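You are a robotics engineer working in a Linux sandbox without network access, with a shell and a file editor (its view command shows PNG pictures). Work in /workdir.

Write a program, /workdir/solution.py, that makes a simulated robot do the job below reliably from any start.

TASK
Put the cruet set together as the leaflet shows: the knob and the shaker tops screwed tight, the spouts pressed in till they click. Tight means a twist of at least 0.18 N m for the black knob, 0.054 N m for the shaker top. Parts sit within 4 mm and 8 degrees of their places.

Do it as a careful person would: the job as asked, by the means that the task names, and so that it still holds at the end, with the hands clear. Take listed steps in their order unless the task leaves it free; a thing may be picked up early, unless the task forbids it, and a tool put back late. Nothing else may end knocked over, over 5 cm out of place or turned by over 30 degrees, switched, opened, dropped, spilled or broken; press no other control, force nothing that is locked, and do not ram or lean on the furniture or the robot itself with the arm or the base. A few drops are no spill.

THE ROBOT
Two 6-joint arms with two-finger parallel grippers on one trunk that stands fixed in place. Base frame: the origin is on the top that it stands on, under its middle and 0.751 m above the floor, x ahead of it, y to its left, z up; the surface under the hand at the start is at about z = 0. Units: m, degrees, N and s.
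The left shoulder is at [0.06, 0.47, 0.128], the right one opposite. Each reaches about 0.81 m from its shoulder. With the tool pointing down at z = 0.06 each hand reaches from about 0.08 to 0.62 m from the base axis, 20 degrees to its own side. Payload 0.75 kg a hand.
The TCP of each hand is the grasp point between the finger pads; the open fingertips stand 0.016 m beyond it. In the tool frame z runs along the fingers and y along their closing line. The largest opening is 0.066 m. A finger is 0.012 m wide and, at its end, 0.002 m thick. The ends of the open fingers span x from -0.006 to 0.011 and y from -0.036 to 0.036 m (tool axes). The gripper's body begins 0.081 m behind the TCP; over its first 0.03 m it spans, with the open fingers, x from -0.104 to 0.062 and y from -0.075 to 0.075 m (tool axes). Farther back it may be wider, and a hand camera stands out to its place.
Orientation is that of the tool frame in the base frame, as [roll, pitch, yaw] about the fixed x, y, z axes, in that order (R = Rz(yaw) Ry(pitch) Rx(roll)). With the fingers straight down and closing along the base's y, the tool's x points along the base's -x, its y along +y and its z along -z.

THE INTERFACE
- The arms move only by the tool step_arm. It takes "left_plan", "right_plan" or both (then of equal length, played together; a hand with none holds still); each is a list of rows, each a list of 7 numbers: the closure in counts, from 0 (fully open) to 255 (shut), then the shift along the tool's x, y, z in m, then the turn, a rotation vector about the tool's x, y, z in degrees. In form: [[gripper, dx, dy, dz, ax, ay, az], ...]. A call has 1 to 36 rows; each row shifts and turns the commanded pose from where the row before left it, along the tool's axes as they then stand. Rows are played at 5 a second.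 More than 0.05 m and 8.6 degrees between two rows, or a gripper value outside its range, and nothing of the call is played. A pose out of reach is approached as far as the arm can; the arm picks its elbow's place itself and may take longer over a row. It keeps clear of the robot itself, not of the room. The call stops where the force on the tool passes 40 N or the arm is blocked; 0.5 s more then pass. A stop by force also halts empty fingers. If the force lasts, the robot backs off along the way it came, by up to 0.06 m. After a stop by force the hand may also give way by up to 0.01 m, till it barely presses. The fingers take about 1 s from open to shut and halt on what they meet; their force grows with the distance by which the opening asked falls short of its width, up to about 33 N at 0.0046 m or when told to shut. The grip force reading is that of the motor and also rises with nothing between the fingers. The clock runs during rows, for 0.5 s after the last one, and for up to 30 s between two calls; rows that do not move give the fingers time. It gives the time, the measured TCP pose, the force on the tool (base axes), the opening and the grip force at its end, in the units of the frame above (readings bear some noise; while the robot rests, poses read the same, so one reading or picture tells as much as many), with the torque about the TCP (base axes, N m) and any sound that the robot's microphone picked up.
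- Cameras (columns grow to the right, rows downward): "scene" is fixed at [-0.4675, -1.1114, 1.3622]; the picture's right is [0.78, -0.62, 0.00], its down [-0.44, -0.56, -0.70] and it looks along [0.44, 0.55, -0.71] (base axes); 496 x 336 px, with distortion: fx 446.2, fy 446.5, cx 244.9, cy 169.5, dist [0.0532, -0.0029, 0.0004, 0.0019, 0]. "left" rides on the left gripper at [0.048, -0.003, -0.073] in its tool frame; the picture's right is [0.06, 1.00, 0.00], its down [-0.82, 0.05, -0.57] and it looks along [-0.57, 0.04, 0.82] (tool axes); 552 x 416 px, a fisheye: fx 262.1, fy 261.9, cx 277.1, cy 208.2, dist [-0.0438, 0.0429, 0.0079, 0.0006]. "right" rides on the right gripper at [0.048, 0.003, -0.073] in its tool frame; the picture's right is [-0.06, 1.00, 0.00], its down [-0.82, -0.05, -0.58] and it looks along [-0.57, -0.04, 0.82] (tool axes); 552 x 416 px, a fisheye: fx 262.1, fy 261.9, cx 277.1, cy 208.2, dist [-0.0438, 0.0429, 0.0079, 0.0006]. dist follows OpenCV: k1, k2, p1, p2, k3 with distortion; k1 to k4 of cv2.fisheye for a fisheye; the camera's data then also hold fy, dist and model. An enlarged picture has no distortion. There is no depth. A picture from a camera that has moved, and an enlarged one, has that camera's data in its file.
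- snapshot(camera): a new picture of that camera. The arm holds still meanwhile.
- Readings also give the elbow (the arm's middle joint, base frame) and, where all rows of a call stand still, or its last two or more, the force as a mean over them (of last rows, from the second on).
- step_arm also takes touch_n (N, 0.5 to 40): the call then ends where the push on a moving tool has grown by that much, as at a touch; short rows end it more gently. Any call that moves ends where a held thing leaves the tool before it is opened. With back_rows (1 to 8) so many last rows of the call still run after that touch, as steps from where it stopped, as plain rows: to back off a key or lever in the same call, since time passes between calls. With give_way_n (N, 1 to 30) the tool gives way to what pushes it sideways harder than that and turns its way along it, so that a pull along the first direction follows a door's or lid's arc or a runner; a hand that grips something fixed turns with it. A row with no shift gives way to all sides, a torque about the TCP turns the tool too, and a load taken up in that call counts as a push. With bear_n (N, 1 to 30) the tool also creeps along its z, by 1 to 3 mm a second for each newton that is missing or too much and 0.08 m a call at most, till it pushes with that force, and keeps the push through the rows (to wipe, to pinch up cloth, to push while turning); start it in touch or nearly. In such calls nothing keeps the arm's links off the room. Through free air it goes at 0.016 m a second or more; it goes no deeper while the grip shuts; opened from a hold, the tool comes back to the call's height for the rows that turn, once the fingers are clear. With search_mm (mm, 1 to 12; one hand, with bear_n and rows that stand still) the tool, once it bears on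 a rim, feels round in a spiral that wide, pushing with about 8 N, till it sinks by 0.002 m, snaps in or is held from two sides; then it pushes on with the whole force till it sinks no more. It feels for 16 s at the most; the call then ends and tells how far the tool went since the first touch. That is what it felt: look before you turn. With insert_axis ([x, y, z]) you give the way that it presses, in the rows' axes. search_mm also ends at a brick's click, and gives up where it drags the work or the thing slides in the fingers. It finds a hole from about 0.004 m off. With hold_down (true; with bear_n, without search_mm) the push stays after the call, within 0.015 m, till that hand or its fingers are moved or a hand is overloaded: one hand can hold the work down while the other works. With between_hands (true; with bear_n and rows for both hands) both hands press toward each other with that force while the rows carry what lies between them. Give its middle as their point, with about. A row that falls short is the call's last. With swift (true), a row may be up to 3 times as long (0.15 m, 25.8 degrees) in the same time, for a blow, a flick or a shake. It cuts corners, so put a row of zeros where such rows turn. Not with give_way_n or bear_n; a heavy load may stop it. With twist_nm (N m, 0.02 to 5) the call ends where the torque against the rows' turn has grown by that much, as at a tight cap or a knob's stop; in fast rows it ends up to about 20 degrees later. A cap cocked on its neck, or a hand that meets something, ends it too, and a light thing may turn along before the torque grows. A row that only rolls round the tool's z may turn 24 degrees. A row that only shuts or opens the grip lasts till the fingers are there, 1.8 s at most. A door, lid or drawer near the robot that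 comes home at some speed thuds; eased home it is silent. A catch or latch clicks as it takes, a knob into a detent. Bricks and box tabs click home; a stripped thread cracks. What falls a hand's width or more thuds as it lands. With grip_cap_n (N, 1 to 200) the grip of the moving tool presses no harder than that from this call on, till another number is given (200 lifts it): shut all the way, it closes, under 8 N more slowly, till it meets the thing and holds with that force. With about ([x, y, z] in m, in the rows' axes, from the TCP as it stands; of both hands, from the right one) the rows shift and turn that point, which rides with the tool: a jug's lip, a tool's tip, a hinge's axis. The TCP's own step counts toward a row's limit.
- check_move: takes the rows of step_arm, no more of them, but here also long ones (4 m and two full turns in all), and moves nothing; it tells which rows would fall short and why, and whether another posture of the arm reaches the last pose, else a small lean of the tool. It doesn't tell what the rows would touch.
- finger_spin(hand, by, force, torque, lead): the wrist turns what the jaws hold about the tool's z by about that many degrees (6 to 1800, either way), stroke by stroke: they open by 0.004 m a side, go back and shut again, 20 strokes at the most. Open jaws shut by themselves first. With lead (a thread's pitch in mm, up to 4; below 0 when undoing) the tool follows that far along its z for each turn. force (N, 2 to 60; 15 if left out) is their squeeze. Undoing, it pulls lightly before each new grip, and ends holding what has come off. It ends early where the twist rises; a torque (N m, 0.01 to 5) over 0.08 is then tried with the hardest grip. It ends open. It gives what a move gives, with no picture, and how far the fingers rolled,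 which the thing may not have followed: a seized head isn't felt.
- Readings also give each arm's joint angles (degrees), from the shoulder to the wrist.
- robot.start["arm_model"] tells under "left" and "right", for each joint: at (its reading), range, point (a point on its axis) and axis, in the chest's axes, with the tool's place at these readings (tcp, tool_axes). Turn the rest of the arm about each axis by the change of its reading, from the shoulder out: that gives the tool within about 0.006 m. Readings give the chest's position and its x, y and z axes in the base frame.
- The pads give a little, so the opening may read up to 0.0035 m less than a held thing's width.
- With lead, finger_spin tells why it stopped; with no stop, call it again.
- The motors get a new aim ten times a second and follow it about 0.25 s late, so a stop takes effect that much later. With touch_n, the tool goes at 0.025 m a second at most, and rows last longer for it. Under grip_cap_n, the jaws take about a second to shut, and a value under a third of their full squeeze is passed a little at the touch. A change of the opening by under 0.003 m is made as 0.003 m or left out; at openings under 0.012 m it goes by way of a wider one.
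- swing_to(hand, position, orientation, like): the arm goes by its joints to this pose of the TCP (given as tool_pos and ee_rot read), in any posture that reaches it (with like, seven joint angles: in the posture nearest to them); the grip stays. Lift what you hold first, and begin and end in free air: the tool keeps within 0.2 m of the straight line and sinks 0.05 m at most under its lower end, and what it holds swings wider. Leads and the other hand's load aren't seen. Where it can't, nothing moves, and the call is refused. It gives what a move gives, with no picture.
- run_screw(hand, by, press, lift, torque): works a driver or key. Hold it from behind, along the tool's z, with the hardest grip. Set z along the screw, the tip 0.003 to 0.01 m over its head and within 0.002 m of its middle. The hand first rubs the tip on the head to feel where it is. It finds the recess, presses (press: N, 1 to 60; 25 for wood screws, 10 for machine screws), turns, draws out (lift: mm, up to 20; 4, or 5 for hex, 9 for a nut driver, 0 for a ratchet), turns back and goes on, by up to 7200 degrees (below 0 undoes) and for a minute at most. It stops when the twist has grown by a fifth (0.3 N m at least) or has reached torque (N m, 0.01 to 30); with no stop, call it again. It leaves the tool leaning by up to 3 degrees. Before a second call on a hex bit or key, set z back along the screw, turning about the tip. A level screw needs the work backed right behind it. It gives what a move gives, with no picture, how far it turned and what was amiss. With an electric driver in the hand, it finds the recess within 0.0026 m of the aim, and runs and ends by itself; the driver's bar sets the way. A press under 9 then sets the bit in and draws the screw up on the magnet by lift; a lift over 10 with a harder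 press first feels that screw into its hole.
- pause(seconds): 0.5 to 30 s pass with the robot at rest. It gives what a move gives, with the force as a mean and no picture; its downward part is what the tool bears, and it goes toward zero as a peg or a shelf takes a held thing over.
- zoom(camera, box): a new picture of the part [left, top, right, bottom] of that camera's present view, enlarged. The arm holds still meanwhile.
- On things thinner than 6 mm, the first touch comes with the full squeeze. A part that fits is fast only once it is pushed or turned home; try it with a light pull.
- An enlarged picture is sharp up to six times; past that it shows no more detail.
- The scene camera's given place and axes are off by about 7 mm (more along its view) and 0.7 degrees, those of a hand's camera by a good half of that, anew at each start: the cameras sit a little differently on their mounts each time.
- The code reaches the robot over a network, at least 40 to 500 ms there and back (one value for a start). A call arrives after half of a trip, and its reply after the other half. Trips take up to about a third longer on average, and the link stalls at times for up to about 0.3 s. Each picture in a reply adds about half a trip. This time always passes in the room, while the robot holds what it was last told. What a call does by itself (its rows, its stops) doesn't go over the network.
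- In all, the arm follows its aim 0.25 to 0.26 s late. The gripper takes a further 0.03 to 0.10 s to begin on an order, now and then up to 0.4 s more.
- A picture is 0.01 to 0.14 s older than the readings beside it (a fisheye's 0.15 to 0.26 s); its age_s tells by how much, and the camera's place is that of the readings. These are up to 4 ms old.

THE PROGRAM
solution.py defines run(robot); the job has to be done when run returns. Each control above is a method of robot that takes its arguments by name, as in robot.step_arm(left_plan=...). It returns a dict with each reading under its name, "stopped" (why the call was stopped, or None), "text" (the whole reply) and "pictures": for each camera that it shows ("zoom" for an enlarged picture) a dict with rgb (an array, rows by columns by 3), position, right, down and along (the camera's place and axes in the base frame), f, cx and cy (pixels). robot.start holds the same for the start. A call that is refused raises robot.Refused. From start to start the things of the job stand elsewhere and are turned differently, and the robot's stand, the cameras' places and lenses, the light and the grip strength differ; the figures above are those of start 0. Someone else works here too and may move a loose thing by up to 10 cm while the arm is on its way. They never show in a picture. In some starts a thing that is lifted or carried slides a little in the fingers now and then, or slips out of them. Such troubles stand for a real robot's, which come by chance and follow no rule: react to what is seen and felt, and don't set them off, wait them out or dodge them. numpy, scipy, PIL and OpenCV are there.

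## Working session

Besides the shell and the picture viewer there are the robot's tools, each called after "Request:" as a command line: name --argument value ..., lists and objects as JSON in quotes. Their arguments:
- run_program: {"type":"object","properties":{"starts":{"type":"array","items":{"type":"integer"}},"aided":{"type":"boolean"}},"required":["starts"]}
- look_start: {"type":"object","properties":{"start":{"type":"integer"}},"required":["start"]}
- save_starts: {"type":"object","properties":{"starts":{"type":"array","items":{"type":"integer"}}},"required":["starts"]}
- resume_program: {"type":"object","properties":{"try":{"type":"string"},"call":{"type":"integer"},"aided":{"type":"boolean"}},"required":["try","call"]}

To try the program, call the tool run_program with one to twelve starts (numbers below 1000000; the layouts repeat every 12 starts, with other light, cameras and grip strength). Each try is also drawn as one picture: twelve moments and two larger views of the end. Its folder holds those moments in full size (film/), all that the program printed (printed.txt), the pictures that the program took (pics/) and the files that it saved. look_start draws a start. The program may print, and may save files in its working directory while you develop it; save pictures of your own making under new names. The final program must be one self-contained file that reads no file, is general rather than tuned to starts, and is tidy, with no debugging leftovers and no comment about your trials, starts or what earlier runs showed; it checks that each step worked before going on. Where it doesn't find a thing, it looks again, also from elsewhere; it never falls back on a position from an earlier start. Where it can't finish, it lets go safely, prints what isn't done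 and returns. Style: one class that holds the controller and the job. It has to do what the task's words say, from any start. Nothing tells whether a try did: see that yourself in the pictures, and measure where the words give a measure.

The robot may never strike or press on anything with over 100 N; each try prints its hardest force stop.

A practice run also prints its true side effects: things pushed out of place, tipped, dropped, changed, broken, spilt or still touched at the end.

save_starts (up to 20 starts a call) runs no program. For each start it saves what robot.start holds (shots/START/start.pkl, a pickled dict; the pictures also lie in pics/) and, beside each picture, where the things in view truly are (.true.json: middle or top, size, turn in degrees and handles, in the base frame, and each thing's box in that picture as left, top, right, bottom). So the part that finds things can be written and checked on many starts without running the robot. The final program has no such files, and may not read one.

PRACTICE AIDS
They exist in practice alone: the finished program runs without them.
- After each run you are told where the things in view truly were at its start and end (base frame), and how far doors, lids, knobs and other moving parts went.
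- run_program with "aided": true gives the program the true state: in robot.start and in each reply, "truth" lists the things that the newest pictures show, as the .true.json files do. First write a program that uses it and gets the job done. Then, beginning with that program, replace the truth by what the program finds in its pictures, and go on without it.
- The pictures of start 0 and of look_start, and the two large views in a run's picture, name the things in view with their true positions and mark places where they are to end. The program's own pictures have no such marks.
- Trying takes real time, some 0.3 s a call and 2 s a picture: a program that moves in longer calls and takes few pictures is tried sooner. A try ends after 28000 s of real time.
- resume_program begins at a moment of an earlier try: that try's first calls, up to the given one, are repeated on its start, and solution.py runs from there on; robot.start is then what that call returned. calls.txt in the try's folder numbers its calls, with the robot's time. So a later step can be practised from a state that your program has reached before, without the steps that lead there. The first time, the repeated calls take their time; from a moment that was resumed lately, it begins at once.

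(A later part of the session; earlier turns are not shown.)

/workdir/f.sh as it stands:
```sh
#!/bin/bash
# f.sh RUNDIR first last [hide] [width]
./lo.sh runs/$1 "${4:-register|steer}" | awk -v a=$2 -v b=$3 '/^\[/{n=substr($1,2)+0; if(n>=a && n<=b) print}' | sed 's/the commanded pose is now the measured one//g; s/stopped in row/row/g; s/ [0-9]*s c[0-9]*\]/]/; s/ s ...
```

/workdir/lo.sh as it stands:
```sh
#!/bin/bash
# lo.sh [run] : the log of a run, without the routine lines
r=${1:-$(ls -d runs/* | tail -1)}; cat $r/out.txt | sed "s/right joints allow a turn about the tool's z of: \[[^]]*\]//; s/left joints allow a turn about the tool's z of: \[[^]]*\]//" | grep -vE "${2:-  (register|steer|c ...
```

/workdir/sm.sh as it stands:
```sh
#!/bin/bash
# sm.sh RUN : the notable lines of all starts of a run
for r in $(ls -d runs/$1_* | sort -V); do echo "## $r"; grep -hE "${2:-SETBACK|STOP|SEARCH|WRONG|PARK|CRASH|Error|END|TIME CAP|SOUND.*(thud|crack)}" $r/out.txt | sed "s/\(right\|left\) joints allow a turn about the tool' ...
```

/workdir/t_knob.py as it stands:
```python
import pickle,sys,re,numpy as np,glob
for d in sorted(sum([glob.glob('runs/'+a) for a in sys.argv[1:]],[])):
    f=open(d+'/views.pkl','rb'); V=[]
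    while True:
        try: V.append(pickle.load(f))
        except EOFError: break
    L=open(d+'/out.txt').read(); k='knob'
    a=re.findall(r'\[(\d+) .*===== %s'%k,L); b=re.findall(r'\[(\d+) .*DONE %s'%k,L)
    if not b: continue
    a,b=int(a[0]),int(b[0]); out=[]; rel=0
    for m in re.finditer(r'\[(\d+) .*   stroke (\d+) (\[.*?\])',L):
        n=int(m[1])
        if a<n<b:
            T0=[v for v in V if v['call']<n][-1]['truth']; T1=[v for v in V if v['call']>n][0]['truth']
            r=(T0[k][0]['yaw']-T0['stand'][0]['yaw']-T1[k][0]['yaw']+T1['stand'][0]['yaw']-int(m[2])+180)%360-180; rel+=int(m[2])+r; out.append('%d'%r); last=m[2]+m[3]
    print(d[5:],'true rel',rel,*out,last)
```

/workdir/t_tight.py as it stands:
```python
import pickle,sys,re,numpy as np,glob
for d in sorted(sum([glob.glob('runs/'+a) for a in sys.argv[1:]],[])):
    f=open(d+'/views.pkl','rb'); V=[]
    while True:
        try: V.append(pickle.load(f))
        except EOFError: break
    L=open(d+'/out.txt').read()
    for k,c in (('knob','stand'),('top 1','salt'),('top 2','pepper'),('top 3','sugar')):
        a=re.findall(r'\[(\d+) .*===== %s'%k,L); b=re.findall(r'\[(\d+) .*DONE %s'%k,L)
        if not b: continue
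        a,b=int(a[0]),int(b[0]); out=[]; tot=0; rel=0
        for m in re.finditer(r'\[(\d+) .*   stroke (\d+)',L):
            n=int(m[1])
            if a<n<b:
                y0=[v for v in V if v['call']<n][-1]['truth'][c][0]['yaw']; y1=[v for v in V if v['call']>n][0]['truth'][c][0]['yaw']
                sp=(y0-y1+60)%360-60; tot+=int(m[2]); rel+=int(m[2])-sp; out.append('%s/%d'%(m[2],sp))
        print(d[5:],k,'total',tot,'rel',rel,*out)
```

```bash
cd /workdir && ./sm.sh 055 'SETBACK|SEARCH|WRONG|PARK|CRASH|Error|END|TIME CAP|SLID|SOUND.*(thud|crack)' 210 24; python3 t_tight.py '055_start*'; python3 t_knob.py '055_start*'
```

```text
## runs/055_start52
[94 248s c64]   SLID stand [ 2.1 -0.5 -5. ] [-1.1 -2.3 -2.9] TRUE [ 4.  -0.5 -0.9] tilt 2
[146 352s c74]   SLID rack [0.5 0.3 0.1] [ 2.2 -1.   4.7] TRUE [ 4.  -1.6 -0.4] tilt 3
[243 536s c87]   SLID knob [-0.   0.4 -3.1] [0.1 0.4 0.1] TRUE [ 3.4 -0.8  0.7] tilt 0
[479 1050s c117] SETBACK the right arm was stopped: stopped in row 10 (right hand): the held thing left the tool; the commanded pose is now the measured one @ fit_part>put_in>line_up>carry>travel>drive>follow
[493 1075s c120] SEARCH ['spout 2']
[1173 2467s c198] END fitted 18 salt [-3, 0, 0] t0; top 1 [-36, 304, -62] t0; top 2 [-31, 356, -62] t0; top 3 [-27, 408, -62] t0
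## runs/055_start53
[89 244s c53] PARK liner
[153 394s c68]   SLID rack [ 0.2 -0.7 -0.3] [0.  0.1 4.9] TRUE [-4.3 -1.3 -0.3] tilt 0
[403 960s c96] SETBACK the right arm was stopped: stopped in row 5 (right hand): the held thing left the tool; the commanded pose is now the measured one @ fit_part>put_in>fetch>pick>pick>lift_out>move_straight
[489 1142s c113] SETBACK the right arm was stopped: None @ fit_part>put_in>fetch>pick>pick>reach_for>steer>steer>move_straight>follow
[990 2238s c167]   SLID pot [ 0.5 -0.1 -3.6] [-1.8 -1.2 -0. ] TRUE [-6.6 -0.6  0.7] tilt 2
[1067 2419s c177] SETBACK the right arm was stopped: stopped in row 3 (right hand): the force on the tool passed its limit at 46 N (the readings are from after the stop); the commanded pose is now the measured 
[1147 2611s c194] END fitted 18 
## runs/055_start54
[103 258s c60] PARK knob
[147 362s c71]   SLID rack [-0.2 -1.5 -0.2] [ 0.2 -0.1  4.6] TRUE [-3.9  0.9 -0.9] tilt 0
[421 1000s c132] SETBACK no free way for the right arm @ fit_part>find_part>locate><genexpr>>inspect>close_view>go_and_see>travel
[425 1019s c141] SETBACK no free way for the right arm @ fit_part>locate_set>locate><genexpr>>inspect>close_view>go_and_see>travel
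[443 1062s c148] SOUND thud
[443 1062s c148] SETBACK the right arm was stopped: stopped in row 8 (right hand): the held thing left the tool; the commanded pose is now the measured one @ fit_part>put_in>line_up>carry>travel>drive>follow
[454 1082s c151] SEARCH ['vinegar']
[1145 2516s c240] END fitted 18 
## runs/055_start55
[1106 2230s c208] END fitted 18 
## runs/055_start56
[105 332s c87] SEARCH ['pepper', 'sugar', 'pot']
[157 487s c111] PARK salt
[178 552s c116]   SLID stand [ 13.  -11.7  -2.5] [ 2.3  3.1 97.7] TRUE [-3.4 -2.4 -0.8] tilt 3
[178 552s c116] SETBACK the stand is out of reach of its place as it is held @ place_stand>set_down>carry
[179 557s c117] PARK stand
[182 565s c117] SETBACK the stand cannot be put in place as it was held @ place_stand>fetch
[196 599s c120] SEARCH ['stand']
[228 692s c130] SOUND thud
[228 692s c130] SETBACK the left arm was stopped: stopped in row 23 (left hand): the held thing left the tool; the commanded pose is now the measured one @ place_stand>set_down>carry>travel>drive>follow
[239 717s c132] SEARCH ['stand']
[361 1094s c217] SETBACK the stand is nowhere to be seen @ place_stand>locate
[362 1108s c217] SEARCH ['stand']
[441 1338s c267] SETBACK the stand is nowhere to be seen @ place_stand>locate
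[442 1351s c267] SEARCH ['stand']
[529 1617s c320] SETBACK the stand is nowhere to be seen @ place_stand>locate
[531 1625s c320] END fitted 0 
## runs/055_start57
[99 254s c76] SEARCH ['pepper']
[139 363s c88] SOUND thud
[139 363s c88] SETBACK the right arm was stopped: stopped in row 24 (right hand): the held thing left the tool; the commanded pose is now the measured one @ place_stand>set_down>carry>travel>drive>follow
[150 386s c90] SEARCH ['stand']
[183 469s c105]   SLID stand [10.2 11.8 -2.8] [  0.4  -0.7 -81.7] TRUE [-1.1 -0.4 -0.3] tilt 1
[183 469s c105] SETBACK the stand is out of reach of its place as it is held @ place_stand>set_down>carry
[184 473s c105] PARK stand
[187 480s c105] SETBACK the stand cannot be put in place as it was held @ place_stand>fetch
[256 634s c120]   SLID rack [ 0.3 -0.5 -0.4] [ 0.9 -0.5  3.8] TRUE [-1.9 -0.2  0.2] tilt 1
[482 1120s c143]   SLID oil [  0.3   0.5 -17. ] [ 0.3  1.  -0. ] TRUE [-1.5  0.9  1.7] tilt 0
[600 1366s c166]   SLID spout 2 [-1.2  2.8  0.9] [-6.6 -4.4  0.2] TRUE [-1.8  0.8  1.5] tilt 85
[602 1373s c166]   SLID spout 2 [ 0.1  0.4 -3.7] [-0.2  0.2  0.1] TRUE [-1.9 -0.3  0.4] tilt 1
[667 1510s c176] SETBACK the right arm was stopped: stopped in row 5 (right hand): the held thing left the tool; the commanded pose is now the measured one @ fit_part>put_in>fetch>pick>pick>lift_out>move_straig
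[682 1540s c179] SEARCH ['pepper']
[781 1756s c199] SETBACK the left arm was stopped: None @ fit_part>put_in>fetch>pick>pick>reach_for>steer>steer>move_straight>follow
[1325 2879s c236] SETBACK the liner does not sit in its place @ fit_part
[1367 2972s c243] SETBACK the liner does not sit in its place @ fit_part
[1401 3043s c249] SETBACK the liner does not sit in its place @ fit_part
[1500 3253s c266] END fitted 18 top 1 [-33, 308, -62] t0; top 2 [-29, 359, -62] t0; top 3 [-25, 411, -62] t0
055_start52 knob total 2172 rel 2168.0 145/0 325/2 325/0 325/1 325/0 325/1 325/0 77/0
055_start52 top 1 total 1035 rel 742.0 20/8 170/3 170/9 170/2 170/6 170/120 165/145
055_start52 top 2 total 1015 rel 742.0 145/2 145/3 145/3 145/2 145/3 145/126 145/134
055_start52 top 3 total 1025 rel 727.0 80/7 145/8 145/9 145/7 145/2 145/55 145/139 75/71
055_start53 knob total 2172 rel 2172.0 60/-1 325/0 325/0 325/0 325/0 325/0 325/1 162/0
055_start53 top 1 total 1035 rel 731.0 20/12 170/6 170/4 170/3 170/1 170/129 165/149
055_start53 top 2 total 1015 rel 752.0 145/4 145/2 145/-1 145/0 145/1 145/123 145/134
055_start53 top 3 total 1085 rel 743.0 95/9 150/8 150/6 150/8 150/3 150/80 150/143 90/85
055_start54 knob total 2180 rel 2175.0 125/0 325/-1 325/1 325/1 325/2 325/0 325/2 105/0
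055_start54 top 1 total 1035 rel 733.0 165/10 165/4 165/1 165/2 165/82 165/158 45/45
055_start54 top 2 total 1025 rel 747.0 15/4 140/6 140/2 140/1 140/2 140/2 140/108 140/125 30/28
055_start54 top 3 total 1015 rel 722.0 145/9 145/2 145/4 145/1 145/3 145/131 145/143
055_start55 knob total 2188 rel 2180.0 55/0 325/0 325/1 325/1 325/1 325/4 325/1 183/0
055_start55 top 1 total 1035 rel 742.0 15/5 165/3 165/1 165/1 150/1 165/83 165/156 45/43
055_start55 top 2 total 1025 rel 740.0 140/8 140/1 140/1 140/-1 140/-1 140/106 140/128 45/43
055_start55 top 3 total 1015 rel 742.0 110/-1 140/5 140/9 140/7 130/3 140/50 140/134 75/66
055_start57 knob total 2180 rel 2176.0 135/0 325/0 325/1 325/1 325/1 325/1 325/0 95/0
055_start57 top 1 total 1035 rel 729.0 25/8 165/4 165/3 165/0 140/2 165/82 165/163 45/44
055_start57 top 2 total 1025 rel 741.0 80/4 145/6 145/2 145/-1 145/1 145/74 145/128 75/70
055_start57 top 3 total 1015 rel 728.0 145/1 145/4 145/3 145/3 145/5 145/131 145/140
055_start52 true rel 2164.0 1 -2 1 -2 0 -2 0 -4 77[8, 2, 6, 8, 10, 16, 25, 41]
055_start53 true rel 2169.0 1 0 -1 0 0 -1 -1 -1 162[7, 4, 10, 3, 2, 9, 14, 21, 37]
055_start54 true rel 2171.0 0 3 -2 -1 -3 0 -2 -4 105[6, 4, 3, 3, 6, 11, 33, 39]
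055_start55 true rel 2171.0 0 -1 -1 -2 -2 -4 0 -7 183[6, 2, 4, 3, 5, 8, 6, 16, 30, 44]
055_start57 true rel 2173.0 1 -1 -1 -2 -1 -1 1 -3 95[3, 6, 5, 1, 7, 13, 18, 31, 46]
```

```bash
cd /workdir && ./f.sh 055_start56 150 262 'steer' 200; ./f.sh 055_start57 120 225 'steer' 200
```

```text
[152]    reach_for salt sup 0.83 n 81 d [1.8 0.4 0.4] rot [ 0.1  0.1 -0.1]
[157]    check_grip salt sup 0.78 n 67 d [ 0.4  0.2 -0.2] rot [-0.3 -0.  -0.2]
[157]   width 35.0 force 19.9
[157] PARK salt
[160]    check_grip salt sup 0.73 n 67 d [-0.1 -0.3 -0.3] rot [-0.1 -0.1  0. ]
[164] pick stand right lean -15 h 152 touch 18 merit 2.59 at [325.4 -14.4   0.5] z [-0.8  2.5 -9.7]
[168]    reach_for stand sup 0.65 n 217 d [0.6 0.6 0.7] rot [-0.  -0.   0.1]
[174]    check_grip stand sup 0.62 n 171 d [ 0.4 -0.  -0.6] rot [ 0.1 -0.1  0.1]
[174]   width 7.3 force 28.5
[178]    check_grip stand sup 0.50 n 179 d [ 0.4 -0.3 -3. ] rot [-0.   0.7 -0.1]
[178]   SLID stand [ 13.  -11.7  -2.5] [ 2.3  3.1 97.7] TRUE [-3.4 -2.4 -0.8] tilt 3
[178] SETBACK the stand is out of reach of its place as it is held @ place_stand>set_down>carry
[179] ===== stand
[179] PARK stand
[182] SETBACK the stand cannot be put in place as it was held @ place_stand>fetch
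[184] ===== stand
[188]    inspect stand merit 0.26 lead 0.00 sup 0.48 d [-3.6 -2.  -0.6] tilt 3 TRUE [-2.8 -0.  -4.7] tilt 0
[190]    inspect stand merit 0.28 lead 0.00 sup 0.52 d [ 0.8  0.9 -0.3] tilt 2 TRUE [-3.5 -0.9 -4.4] tilt 0
[194]    inspect stand merit 0.32 lead 0.00 sup 0.51 d [-1.5 -1.6  0.7] tilt 3 TRUE [-4.9 -0.4 -5.9] tilt 0
[196]    inspect stand merit 0.34 lead 0.00 sup 0.54 d [-0.7  0.7 -1.1] tilt 2 TRUE [-4.2 -1.1 -4.8] tilt 0
[196] SEARCH ['stand']
[217]    inspect stand merit 0.57 lead 0.00 sup 0.81 d [ 0.1 -0.8 -0.4] tilt 0 TRUE [-2.1 -1.6 -0.7] tilt 0
[217] STOCK missing [] stand 60
[217] pick stand left lean -15 h 176 touch 15 merit 3.42 at [248.6  11.5   0.7] z [ 2.4 -1.  -9.7]
[221]    reach_for stand sup 0.76 n 251 d [-0.2  0.   0.3] rot [-0.   0.1 -0.1]
[226]    check_grip stand sup 0.77 n 216 d [-1.   1.1 -0.4] rot [ 0.8  0.6 -0.4]
[226]   width 7.7 force 27.4
[228] SOUND thud
[228] STOP step_arm drive travel row 23 (left hand): the held thing left the tool;  |  heard: thud row 23 (left hand): the hel
[228] SETBACK the left arm was stopped: row 23 (left hand): the held thing left the tool;  @ place_stand>set_down>carry>travel>drive>foll
[230] ===== stand
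[235]    inspect stand merit 0.05 lead 0.00 sup 0.16 d [-9.2 -0.8 -1. ] tilt 55 TRUE [-34.9 -67.9  58.2] tilt 8
[239]    inspect stand merit 0.06 lead 0.00 sup 0.18 d [-9.4  2.5  0.6] tilt 55 TRUE [-34.7 -71.2  56.6] tilt 8
[239] SEARCH ['stand']
[258]    inspect stand merit 0.11 lead 0.00 sup 0.21 d [5.6 9.3 0.4] tilt 0 TRUE [ -9.7  53.8 -10.3] tilt 8
[262]    inspect salt merit 0.38 lead 40.09 sup 0.68 d [-0.1  1.1 -1.8] tilt 90 TRUE [-2.  -2.3  0.1] tilt 90
[122] ===== stand
[126]    inspect stand merit 0.55 lead 0.00 sup 0.71 d [0.4 0.7 1.3] tilt 0 TRUE [-1.6 -1.  -1. ] tilt 0
[126] pick stand right lean -15 h 152 touch 18 merit 2.59 at [333.7  -4.7   1. ] z [ 2.5  0.7 -9.7]
[130]    reach_for stand sup 0.73 n 261 d [-0.4 -1.3 -1.1] rot [ 0.1 -0.   0.2]
[137]    check_grip stand sup 0.72 n 227 d [ 1.1 -0.3 -0.6] rot [-0.  -0.2  0.1]
[137]   width 7.6 force 31.5
[139] SOUND thud
[139] STOP step_arm drive travel row 24 (right hand): the held thing left the tool;  |  heard: thud row 24 (right hand): the he
[139] SETBACK the right arm was stopped: row 24 (right hand): the held thing left the tool;  @ place_stand>set_down>carry>travel>drive>fol
[141] ===== stand
[146]    inspect stand merit 0.12 lead 0.00 sup 0.26 d [-9.   1.5  1.8] tilt 40 TRUE [-36.9   6.8  16.9] tilt 0
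[150]    inspect stand merit 0.13 lead 0.00 sup 0.26 d [-9.9 -0.4  0. ] tilt 40 TRUE [-36.    8.8  18.6] tilt 0
[150] SEARCH ['stand']
[169]    inspect stand merit 0.53 lead 0.00 sup 0.68 d [-0.2 -0.4 -0.7] tilt 0 TRUE [-1.3 -1.4 -1. ] tilt 0
[169] STOCK missing [] stand 42
[169] pick stand left lean -15 h 158 touch 17 merit 2.86 at [205.6  20.9   1. ] z [-1.4 -2.2 -9.7]
[174]    reach_for stand sup 0.60 n 226 d [-0.3 -0.7 -0.3] rot [-0.2  0.3 -0.2]
[179]    check_grip stand sup 0.58 n 191 d [-0.4 -0.4 -0.2] rot [-0.2 -0.1 -0.1]
[179]   width 7.6 force 31.7
[183]    check_grip stand sup 0.62 n 200 d [-0.2 -0.1 -2.8] rot [-0.1  0.1  0.3]
[183]   SLID stand [10.2 11.8 -2.8] [  0.4  -0.7 -81.7] TRUE [-1.1 -0.4 -0.3] tilt 1
[183] SETBACK the stand is out of reach of its place as it is held @ place_stand>set_down>carry
[184] ===== stand
[184] PARK stand
[187] SETBACK the stand cannot be put in place as it was held @ place_stand>fetch
[189] ===== stand
[194]    inspect stand merit 0.29 lead 0.00 sup 0.68 d [-1.1 -0.4  0.2] tilt 0 TRUE [-1.   0.5 -0.3] tilt 0
[194] pick stand right lean 45 h 170 touch 19 merit 3.61 at [264.6 -14.4   0.3] z [ 6.5  2.8 -7.1]
[199]    reach_for stand sup 0.64 n 228 d [-0.9  0.3 -0.6] rot [-0.1 -0.1 -0. ]
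[204]    check_grip stand sup 0.65 n 199 d [-0.4  0.3 -0.9] rot [-0.1 -0.7  0.1]
[204]   width 7.2 force 31.9
[206]    check_grip stand sup 0.58 n 199 d [ 0.6 -0.  -0.2] rot [-0.3 -0.6  0.5]
[214]    inspect stand merit 0.33 lead 0.00 sup 0.69 d [ 0.3  1.  -0.2] tilt 0 TRUE [-0.5  1.5  0.2] tilt 0
[214] ===== rack 0
[218]    inspect set merit 0.40 lead 0.00 sup 0.71 d [-0.2  0.3  0.2] tilt 0 
[222]    inspect rack merit 0.57 lead 0.00 sup 0.72 d [ 0.1 -0.1 -1.4] tilt 0 TRUE [-2.4 -0.3  2.5] tilt 0
[222] pick rack left lean 45 h 39 touch 17 merit 2.71 at [390.4 290.2   7.5] z [-3.6 -6.1 -7.1]
[225]    reach_for rack sup 0.62 n 354 d [1.2 0.3 0.6] rot [-0.1  0.2  0.1]
```

View /workdir/runs/055_start56/film.png

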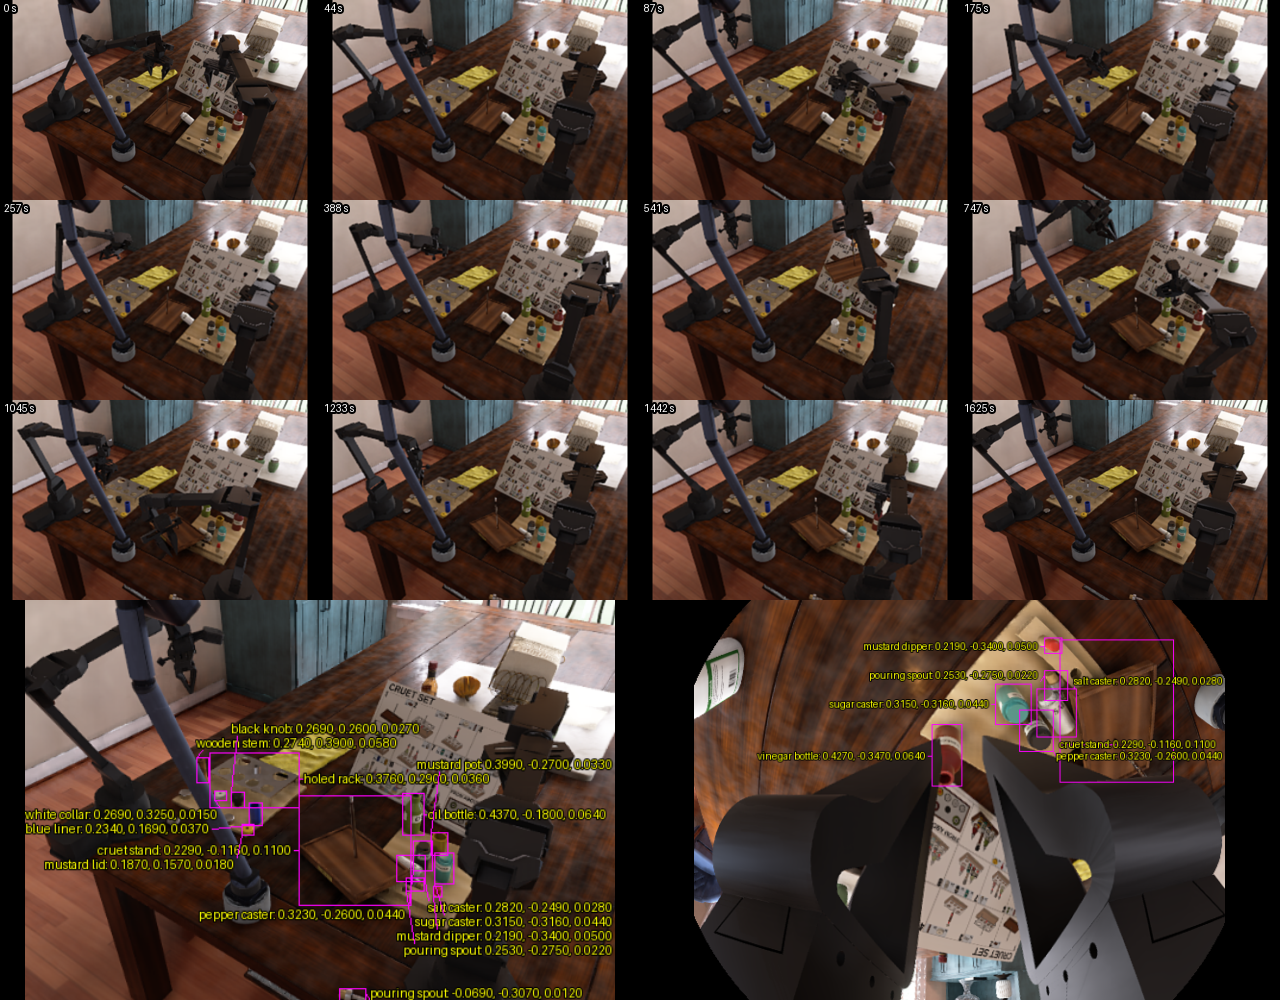

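```bash
cd /workdir && cat src/b_motion.py
```

```text
class Setback(Exception):
    """A step went wrong in a way that calls for another look and another try."""


class CruetAssembler:
    """Controller for both arms, and the assembly job."""

    def __init__(self, robot):
        self.robot = robot
        self.reply = robot.start
        self.random = np.random.default_rng(0)
        self.things = {}
        self.fitted = []
        self.fixtures = SURROUNDS
        self.unseen = UNSEEN
        self.setbacks = 0
        self.arms = [Record(name=hand, nominal=NOMINAL[hand], mount=(CAMERA_PLACE[hand], turn(CAMERA_TURN[hand])),
                            drift=np.zeros((6, 2)), doubt=np.tile(np.diag([(0.3 * DEG) ** 2, 0.1]), (6, 1, 1)),
                            closure=0, held=None, push=0.0, guard=GUARD_MARGIN) for hand in HANDS]
        for arm, other in zip(self.arms, self.arms[::-1]):
            arm.other = other
            self.set_errors(arm, np.zeros(len(ERROR_SIZES)))
            self.take_readings(arm)
            self.lose_anchor(arm)
        for arm in self.arms:
            arm.lens = self.make_view(arm, robot.start["pictures"][arm.name])

    # ------------------------------------------------------------------ readings

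    def call(self, name, **arguments):
        try:
            reply = getattr(self.robot, name)(**arguments)
        except self.robot.Refused as refusal:
            raise Setback("%s was refused: %s" % (name, refusal)) from None
        if "left_tool_pos" in reply:
            self.reply = reply
            for arm in self.arms:
                self.take_readings(arm)
        return reply

    @staticmethod
    def reconcile(arm, angles, position, frame, weights):
        """Joint angles that agree best with rounded angles and a rounded TCP pose."""
        origin, attitude = forward(arm.nominal, angles)
        weights = np.repeat(weights, 3)
        gap = np.r_[position - origin, turn_vector(frame @ attitude.T)]
        rows = np.vstack([jacobian(arm.nominal, angles, origin) * weights[:, None], np.eye(6)])
        return angles + np.linalg.lstsq(rows, np.r_[gap * weights, np.zeros(6)], rcond=None)[0]

    def take_readings(self, arm):
        hand, reply = arm.name, self.reply
        angles = np.delete(reply[hand + "_joint angles"], 2) * DEG * JOINT_SIGNS[hand]
        frame = Rotation.from_euler("xyz", reply[hand + "_ee_rot"], degrees=True).as_matrix()
        arm.reading = self.reconcile(arm, angles, reply[hand + "_tool_pos"], frame, [6.0, 0.6])
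        arm.opening = reply[hand + "_gripper_width"]
        if arm.held:
            position, frame = self.pose(arm)
            arm.held.thing.position, arm.held.thing.frame = position + frame @ arm.held.position, frame @ arm.held.frame

    def hold(self, arm, thing):
        """Note that a hand has a thing, and how that sits in it now."""
        position, frame = self.pose(arm)
        arm.held = Record(thing=thing, position=(thing.position - position) @ frame, frame=frame.T @ thing.frame, engaged=False)

    @staticmethod
    def joints(arm):
        return arm.reading + arm.errors[:6]

    def pose(self, arm):
        return forward(arm, self.joints(arm))

    def holder_of(self, thing):
        return next((arm for arm in self.arms if arm.held and arm.held.thing is thing), None)

    def whim(self):
        """A random bonus that makes a plan come out differently after a setback."""
        return self.random.normal(0, 0.15 * min(self.setbacks, 3))

    # ------------------------------------------------------------------ servoing

    @staticmethod
    def servo_lag(arm, q):
        """Sag of each joint under gravity and the tool's downward push, and half its friction band."""
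        position, frame, axes, points = arm_frames(arm, q)
        masses = LINK_MASSES + ((arm.held.thing.shape.mass if arm.held else 0) - arm.push / 9.81,)
        centres = (points[2], points[3], points[3] + 0.1 * frame[:, 2], position)
        torque = sum(-9.81 * mass * np.cross(axes, centre - points)[:, 2] * (np.arange(6) < carriers)
                     for mass, centre, carriers in zip(masses, centres, (2, 3, 6, 6)))
        sag = torque / STIFFNESS
        return sag, FRICTION + LOAD_FRICTION * abs(sag)

    def command_for(self, arm, reading):
        sag, band = self.servo_lag(arm, reading)
        return reading - sag - arm.drift[:, 0] + arm.direction * band * (1 + arm.drift[:, 1])

    def learn_lag(self, arm, travelled):
        """Kalman update of each joint's offset and friction from where it came to rest."""
        surprise = self.command_for(arm, arm.reading) - arm.command
        row = np.stack([np.ones(6), -arm.direction * self.servo_lag(arm, arm.reading)[1]], 1)
        arm.doubt[:, 0, 0] += (0.25 * DEG) ** 2 * min(1.0, 0.08 + travelled / (15 * DEG))
        spread = apply(arm.doubt, row)
        gain = spread / (dot(row, spread) + (0.13 * DEG) ** 2)[:, None]
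        arm.drift += gain * np.clip(surprise, -DEG, DEG)[:, None]
        arm.drift[:, 1] = np.clip(arm.drift[:, 1], -0.7, 1.0)
        arm.doubt -= gain[:, :, None] * spread[:, None, :]

    def lose_anchor(self, arm):
        """The robot has changed the commanded pose by itself: estimate it."""
        arm.direction, arm.push = np.zeros(6), 0.0
        arm.command = self.command_for(arm, arm.reading)
        arm.anchored = False

    def anchor(self, arm):
        """Make the commanded pose known again; only in free air."""
        if arm.anchored:
            return
        position, frame = forward(arm.nominal, arm.command)
        angles = Rotation.from_matrix(frame).as_euler("xyz", degrees=True)
        try:
            self.call("swing_to", hand=arm.name, position=position.tolist(), orientation=angles.tolist(),
                      like=list(self.reply[arm.name + "_joint angles"]))
        except Setback:
            return
        arm.anchored = True
        arm.drift[:, 0] = 0
        arm.doubt[:, 0, 0] = (0.3 * DEG) ** 2

    def rows_for(self, arm, path, push):
        """step_arm rows that take the true joints along a path, allowing for sag and friction."""
        rows, expected = [], arm.reading
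        for q in [path[0]] * int(max(push - arm.push, (arm.push - push) / 2) / PUSH_RATE) + list(path):
            arm.push += np.clip(push - arm.push, -2 * PUSH_RATE, PUSH_RATE)
            move = q - arm.errors[:6] - expected
            moving = abs(move) > 0.05 * DEG
            arm.direction = np.where(moving, np.sign(move), arm.direction)
            expected = expected + move * moving
            command = self.command_for(arm, expected)
            for pieces in itertools.count(1):
                positions, frames = forward(arm.nominal, np.linspace(arm.command, command, pieces + 1))
                back = np.swapaxes(frames[:-1], 1, 2)
                shifts, turns = apply(back, np.diff(positions, axis=0)), turn_vector(back @ frames[1:]) / DEG
                if norm(shifts).max() < 0.049 and norm(turns).max() < 8.5:
                    break
            rows += [[arm.closure] + row for row in np.hstack([shifts, turns]).tolist()]
            arm.command = command
        return rows

    def send(self, arm, rows, **options):
        """Play rows; tells whether all of them ran."""
        for first in range(0, len(rows), 36):
            reply = self.call("step_arm", **{arm.name + "_plan": rows[first:first + 36]}, **options)
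            if reply["stopped"] or "out of reach" in reply["text"]:
                self.lose_anchor(arm)
                arm.other.anchored = False
                arm.guard += 3 * MM * ("robot's body" in reply["text"])
                return False
        return True

    @staticmethod
    def still_rows(arm, count):
        return [[arm.closure] + [0.0] * 6] * count

    def follow(self, arm, path, free=True, push=0.0):
        """Move along true joint angles, pushing down with so many newtons; in free air the servo model learns."""
        start = arm.reading
        if not self.send(arm, self.rows_for(arm, path, push) + self.still_rows(arm, 1)):
            raise Setback("the %s arm was stopped: %s" % (arm.name, self.reply["stopped"]))
        if free:
            self.learn_lag(arm, abs(arm.reading - start)[:5].max())

    def straight_path(self, arm, position, frame, step, start=None):
        """Joint path along a straight line of the TCP."""
        origin, attitude = start or self.pose(arm)
        twist = turn_vector(frame @ attitude.T)
        count = int(max(norm(position - origin) / step, norm(twist) / (5 * DEG))) + 1
        share = np.arange(1, count + 1)[:, None] / count
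        path, slack = inverse(arm, origin + share * (position - origin), turn(share * twist) @ attitude)
        if slack.min() < -6 * DEG or path[:, 2].min() < 14 * DEG:
            raise Setback("the %s arm cannot move straight there" % arm.name)
        return path

    def move_straight(self, arm, position, frame=None, step=0.012, free=True):
        path = self.straight_path(arm, position, self.pose(arm)[1] if frame is None else frame, step)
        if self.gap_to_other(arm, path) < 0.01:
            self.make_way(arm.other)
        self.follow(arm, path, free)

    def set_opening(self, arm, width, **options):
        arm.closure = int(round(255 * np.clip(1 - width / FULL_OPENING, 0, 1)))
        return self.send(arm, self.still_rows(arm, 2), **options)

    # ------------------------------------------------------------------ obstacles and paths

    @staticmethod
    def solids_of(thing):
        return placed_solids(thing.shape.solids, thing.position, thing.frame)

    def scenery(self, without=()):
        """Solids of everything that stands in the room."""
        things = [self.solids_of(thing) for name, thing in self.things.items() if name not in without]
        return np.vstack([ROBOT_SOLIDS, self.fixtures] + things)

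    def arm_solids(self, arm, q=None):
        position, frame, _, points = arm_frames(arm, self.joints(arm) if q is None else q)
        return np.vstack([placed_solids(HAND_SOLIDS, position, frame),
                          rod_between(points[1], points[2], 0.05), rod_between(points[2], points[3], 0.04)])

    def obstacles(self, arm):
        return np.vstack([self.scenery([arm.held.thing.name] if arm.held else ()), self.unseen, self.arm_solids(arm.other)])

    @staticmethod
    def load_balls(held):
        balls = held.thing.shape.balls.copy()
        balls[:, :3] = held.position + balls[:, :3] @ held.frame.T
        return balls

    def moving_balls(self, arm):
        balls = hand_balls(arm.opening)
        return np.vstack([balls, self.load_balls(arm.held)]) if arm.held else balls

    @staticmethod
    def clearance(arm, q, balls, solids, limit=0.03):
        """Least distance from the hand's balls and the forearm to the solids, and from the arm to itself."""
        position, frame, _, points = arm_frames(arm, q)
        centres = position[..., None, :] + balls[:, :3] @ np.swapaxes(frame, -1, -2)
        gaps = np.full(centres.shape[:-1], float(limit))
        for group in (balls[:, 3] <= 0.016, balls[:, 3] > 0.016):
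            if group.any():
                radii = balls[group, 3]
                gaps[..., group] = distance_to(solids, centres[..., group, :], limit + radii.max()) - radii
        elbow, wrist = points[..., 2:3, :], points[..., 3:4, :]
        forearm = wrist + np.linspace(0.15, 1, 6)[:, None] * (elbow - wrist)
        forearm_gap = distance_to(solids, forearm, limit + 0.035) - 0.035
        bulky = (balls[:, 2] > -0.13) & (balls[:, 3] > 0.012)
        offset, back = centres[..., bulky, :] - wrist, unit(elbow - wrist)
        own_gap = norm(offset - np.maximum(dot(offset, back), 0)[..., None] * back) - balls[bulky, 3] - 0.02
        gaps = [gaps, forearm_gap, 3 * own_gap, dot(wrist - arm.shoulder, heading(q[..., :1])) - 0.05]
        if norm(position - arm.shoulder).min() < 0.33:
            position, frame = forward(arm.nominal, q - arm.errors[:6])
            own = balls[:len(BODY_BALLS) + 2 * len(FINGER_BALLS)]
            centres = position[..., None, :] + own[:, :3] @ np.swapaxes(frame, -1, -2)
            gaps.append(solid_distance(BASE_GUARD[arm.name], centres) - own[:, 3] - arm.guard)
        return np.minimum(np.concatenate(gaps, -1).min(-1), limit)

    @staticmethod
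    def paced(arm, postures, steps):
        """Postures for rows along a dense path: no longer than the steps there, and easing in and out."""
        positions, frames = forward(arm, postures)
        turned = norm(turn_vector(np.swapaxes(frames[:-1], 1, 2) @ frames[1:]))
        effort = np.maximum.reduce([norm(np.diff(positions, axis=0)), turned * 0.25,
                                    abs(np.diff(postures, axis=0)).max(1) * 0.2])
        way = np.r_[0, np.cumsum(effort / steps + 1e-9)]
        speeds = np.r_[0.5, np.ones(int(way[-1])), 0.6, 0.25]
        marks = np.cumsum(speeds) / speeds.sum() * way[-1]
        return np.stack([np.interp(marks, way, column) for column in postures.T], 1)

    def joint_path(self, arm, corners, step):
        """Evenly spaced postures along straight joint moves."""
        legs = [np.linspace(a, b, 30, endpoint=False) for a, b in zip(corners, corners[1:])]
        return self.paced(arm, np.vstack(legs + [corners[-1]]), step)

    @staticmethod
    def shifted(arm, q, shift):
        """A posture with the hand shifted: straight if the arm can, else raised by the shoulder."""
        position, frame = forward(arm, q)
        moved, slack = inverse(arm, position + shift, frame)
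        if slack > 0 and abs(moved - q).max() < 70 * DEG:
            return moved
        reach = max(norm((position - arm.shoulder)[:2]), 0.25)
        return np.maximum(q - np.eye(6)[1] * norm(shift) / reach, JOINT_LOW)

    @staticmethod
    def level_routes(arm, start, goal):
        """Corners of ways between two postures on which the hand only turns about the vertical."""
        (origin, attitude), (position, frame) = forward(arm, start), forward(arm, goal)
        change = frame @ attitude.T
        yaw, share = np.arctan2(change[1, 0] - change[0, 1], change[0, 0] + change[1, 1]), np.linspace(0, 1, 16)
        tilts = turn(share[:, None] * turn_vector(turn_about(2, -yaw) @ change))
        for up, way in itertools.product((0, 0.02, 0.04, 0.07, 0.11), (yaw, yaw - np.sign(yaw) * 2 * np.pi)):
            points = origin + share[:, None] * (position - origin)
            points[:, 2] = points[:, 2].max() + up
            corners, slack = inverse(arm, points, turn_about(2, share * way) @ tilts @ attitude)
            corners = [start, *corners, goal]
            if slack.min() > -3 * DEG and abs(np.diff(corners, axis=0)).max() < 70 * DEG:
                yield corners

    def route_choices(self, arm, start, goal, plain):
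        """Corners of ways between two postures: first plain ones over the top, then random ones; level ones for a wide load."""
        if plain and arm.held and not arm.held.thing.shape.turned:
            yield from self.level_routes(arm, start, goal)
            return
        for up, down in sorted(itertools.product((0, 0.05, 0.11, 0.19), repeat=2), key=sum) * plain:
            yield [start, self.shifted(arm, start, up * UP), self.shifted(arm, goal, down * UP), goal]
        backs = -forward(arm, np.array([start, goal]))[1][:, :, 2]
        for _ in range(100):
            ways = unit(UP + backs * self.random.uniform(0, 1.5, (2, 1)) + self.random.normal(0, 0.35, (2, 3)))
            out, down = ways * self.random.uniform(0.02, 0.15, (2, 1))
            middle = start + self.random.uniform(0.2, 0.8, 6) * (goal - start) + self.random.normal(0, 12 * DEG, 6)
            middle = np.clip(self.shifted(arm, middle, self.random.uniform(0.05, 0.25) * UP), JOINT_LOW, JOINT_HIGH)
            yield [start, self.shifted(arm, start, out), middle, self.shifted(arm, goal, down), goal]

    def find_route(self, arm, goal, margin, plain=True):
        """The first way to a posture that keeps the margin, else the roomiest; its room is 1 at the margin and 0 at the least."""
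        start, balls, solids = self.joints(arm), self.moving_balls(arm), self.obstacles(arm)
        ends = self.clearance(arm, np.array([start, goal]), balls, solids, margin) - 1.5 * MM
        tips, best = forward(arm, np.array([start, goal]))[0], Record(room=-np.inf, corners=[start, goal])
        for corners in self.route_choices(arm, start, goal, plain):
            path = self.joint_path(arm, corners, 0.01)
            away = np.maximum(norm(forward(arm, path)[0][:, None] - tips), 0.1 * norm(path[:, None] - [start, goal]))
            least = np.minimum((ends + 0.04 * away).min(1), 0.006)
            wanted = np.minimum((ends + 0.15 * away).min(1), margin - 1e-6)
            room = ((self.clearance(arm, path, balls, solids, margin) - least) / (wanted - least + 1e-5)).min()
            if room > best.room:
                best = Record(room=room, corners=corners)
            if room >= 1:
                break
        return best

    def drive(self, arm, corners, step):
        """Follow a way through free air, more slowly where it is narrow."""
        path = np.vstack([corners[0], self.joint_path(arm, corners, 0.005)])
        gaps = self.clearance(arm, path, self.moving_balls(arm), self.obstacles(arm))
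        steps = np.clip(1.3 * ndimage.minimum_filter1d(gaps, 7), 0.007, step)
        self.anchor(arm)
        self.follow(arm, self.paced(arm, path, ndimage.uniform_filter1d(steps, 5)[1:]))

    @staticmethod
    def rest_posture(arm):
        side = SIDE[arm.name]
        return inverse(arm, np.array([0.3, 0.42 * side, 0.3]), tool_frame(-0.7 * side, 0.15))[0]

    def gap_to_other(self, arm, path):
        return self.clearance(arm, path, self.moving_balls(arm), self.arm_solids(arm.other)).min()

    def make_way(self, arm):
        """Send an idle arm to its rest if it has a free way there; tells whether it went."""
        if arm.held or self.at_rest(arm):
            return False
        route = self.find_route(arm, self.rest_posture(arm), 0.025)
        if route.room > 0:
            self.drive(arm, route.corners, 0.033)
        return route.room > 0

    def travel(self, arm, goal, margin=0.025, step=0.033):
        """Go to a posture round all that is known, moving the other arm away if need be."""
        for plain in (True, False, False):
            try:
                route = self.find_route(arm, goal, margin, plain)
                gap = self.gap_to_other(arm, self.joint_path(arm, route.corners, 0.02))
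                if (gap < 0.025 or route.room < 0.7) and self.make_way(arm.other):
                    route, gap = self.find_route(arm, goal, margin, plain), 0
                if route.room > 0 and (gap > -0.01 or arm.other.held):
                    return self.drive(arm, route.corners, step)
            except Setback:
                if self.reply["stopped"]:
                    raise
        raise Setback("no free way for the %s arm" % arm.name)

    def at_rest(self, arm):
        return norm(self.joints(arm) - self.rest_posture(arm)) < 5 * DEG

    def rest(self, arm, margin=0.025):
        if not self.at_rest(arm):
            self.travel(arm, self.rest_posture(arm), margin)

    def withdraw(self, arm):
        """Lift a hand out of the things on the table."""
        lift = 0.19 - self.pose(arm)[0][2]
        if lift > 0.02:
            self.travel(arm, self.shifted(arm, self.joints(arm), lift * UP), step=0.02)

    # ------------------------------------------------------------------ pictures

    @staticmethod
    def picture_frame(picture):
        left, _, right = np.linalg.svd(np.array([picture["right"], picture["down"], picture["along"]]).T)
        return left @ right

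    def make_view(self, arm, picture):
        place, attitude = arm.mount
        frame = self.picture_frame(picture) @ attitude.T
        reading = self.reconcile(arm, arm.reading, picture["position"] - frame @ place, frame, [8.0, 3.0])
        view = Record(arm=arm, rgb=picture["rgb"], size=picture["rgb"].shape[1::-1], reading=reading, slack=scatter(1.5),
                      focal=np.array([picture["f"], picture.get("fy", picture["f"])]),
                      middle=np.array([picture["cx"], picture["cy"]]),
                      dist=np.r_[picture["dist"][::-1], 1] if picture.get("model") == "fisheye" else None,
                      postures=[(each, each.reading, each.opening) for each in self.arms])
        view.centre, view.frame = self.camera_pose(arm, view.reading)
        return view

    def snapshot(self, arm):
        return self.make_view(arm, self.call("snapshot", camera=arm.name)["pictures"][arm.name])

    def preview(self, arm, q):
        """The camera's view from a posture, without a picture."""
        view = Record(**vars(arm.lens))
        view.postures = [(arm, q - arm.errors[:6], arm.opening), (arm.other, arm.other.reading, arm.other.opening)]
        view.centre, view.frame = self.camera_pose(arm, q - arm.errors[:6])
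        return view

    def zoom(self, arm, centre, radius):
        """An enlarged picture of a ball in the room, or the whole picture if that does not fit."""
        lens = self.preview(arm, self.joints(arm))
        rim = project(lens, centre + radius * heading(np.arange(8) * np.pi / 4) @ frame_along(centre - lens.centre).T)
        half = max(np.ptp(rim, axis=0).max() / 2, 46)
        if half > 150:
            return self.snapshot(arm)
        middle = np.clip((rim.min(0) + rim.max(0)) / 2, half, np.array(lens.size) - half)
        reply = self.call("zoom", camera=arm.name, box=np.r_[middle - half, middle + half].tolist())
        return self.make_view(arm, reply["pictures"]["zoom"])

    def go_and_see(self, arm, points, worth, solids, nearest=0.13):
        """Bring a camera to where it shows the points, from the direction of most worth."""
        count, target = 2500, points.mean(0)
        rise = np.arcsin(self.random.uniform(0.1, 1, (count, 1)))
        sights = heading(self.random.uniform(0, 2 * np.pi, count)) * np.cos(rise) + UP * np.sin(rise)
        distances = nearest + self.random.exponential(0.05, count)
        aims = frame_along(np.array([-0.25, 0, 1]) + self.random.normal(0, 0.14, (count, 3)))
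        frames = frame_along(-sights) @ turn_about(2, self.random.uniform(0, 2 * np.pi, count)) @ np.swapaxes(aims, 1, 2)
        q, slack = inverse(arm, target + sights * distances[:, None] - frames @ (arm.mount[0] + arm.errors[6:9]), frames)
        merit = worth(sights) - 5 * distances - 0.12 * norm(q - self.joints(arm))
        order = [k for k in np.argsort(-merit) if slack[k] > 2 * DEG]
        balls, obstacles = self.moving_balls(arm), self.obstacles(arm)
        batches = (q[order[first:first + 60]] for first in range(0, len(order), 60))
        goals = (goal for batch in batches for goal in batch[self.clearance(arm, batch, balls, obstacles) > 0.02]
                 if self.unblocked(self.preview(arm, goal), points, solids).mean() > 0.8)
        for plain, goal in zip([True] * 12 + [False] * 2 + [True] * 12, goals):
            if self.find_route(arm, goal, 0.02, plain).room > 0.5 * plain:
                self.travel(arm, goal, 0.02)
                return True
        return False
```

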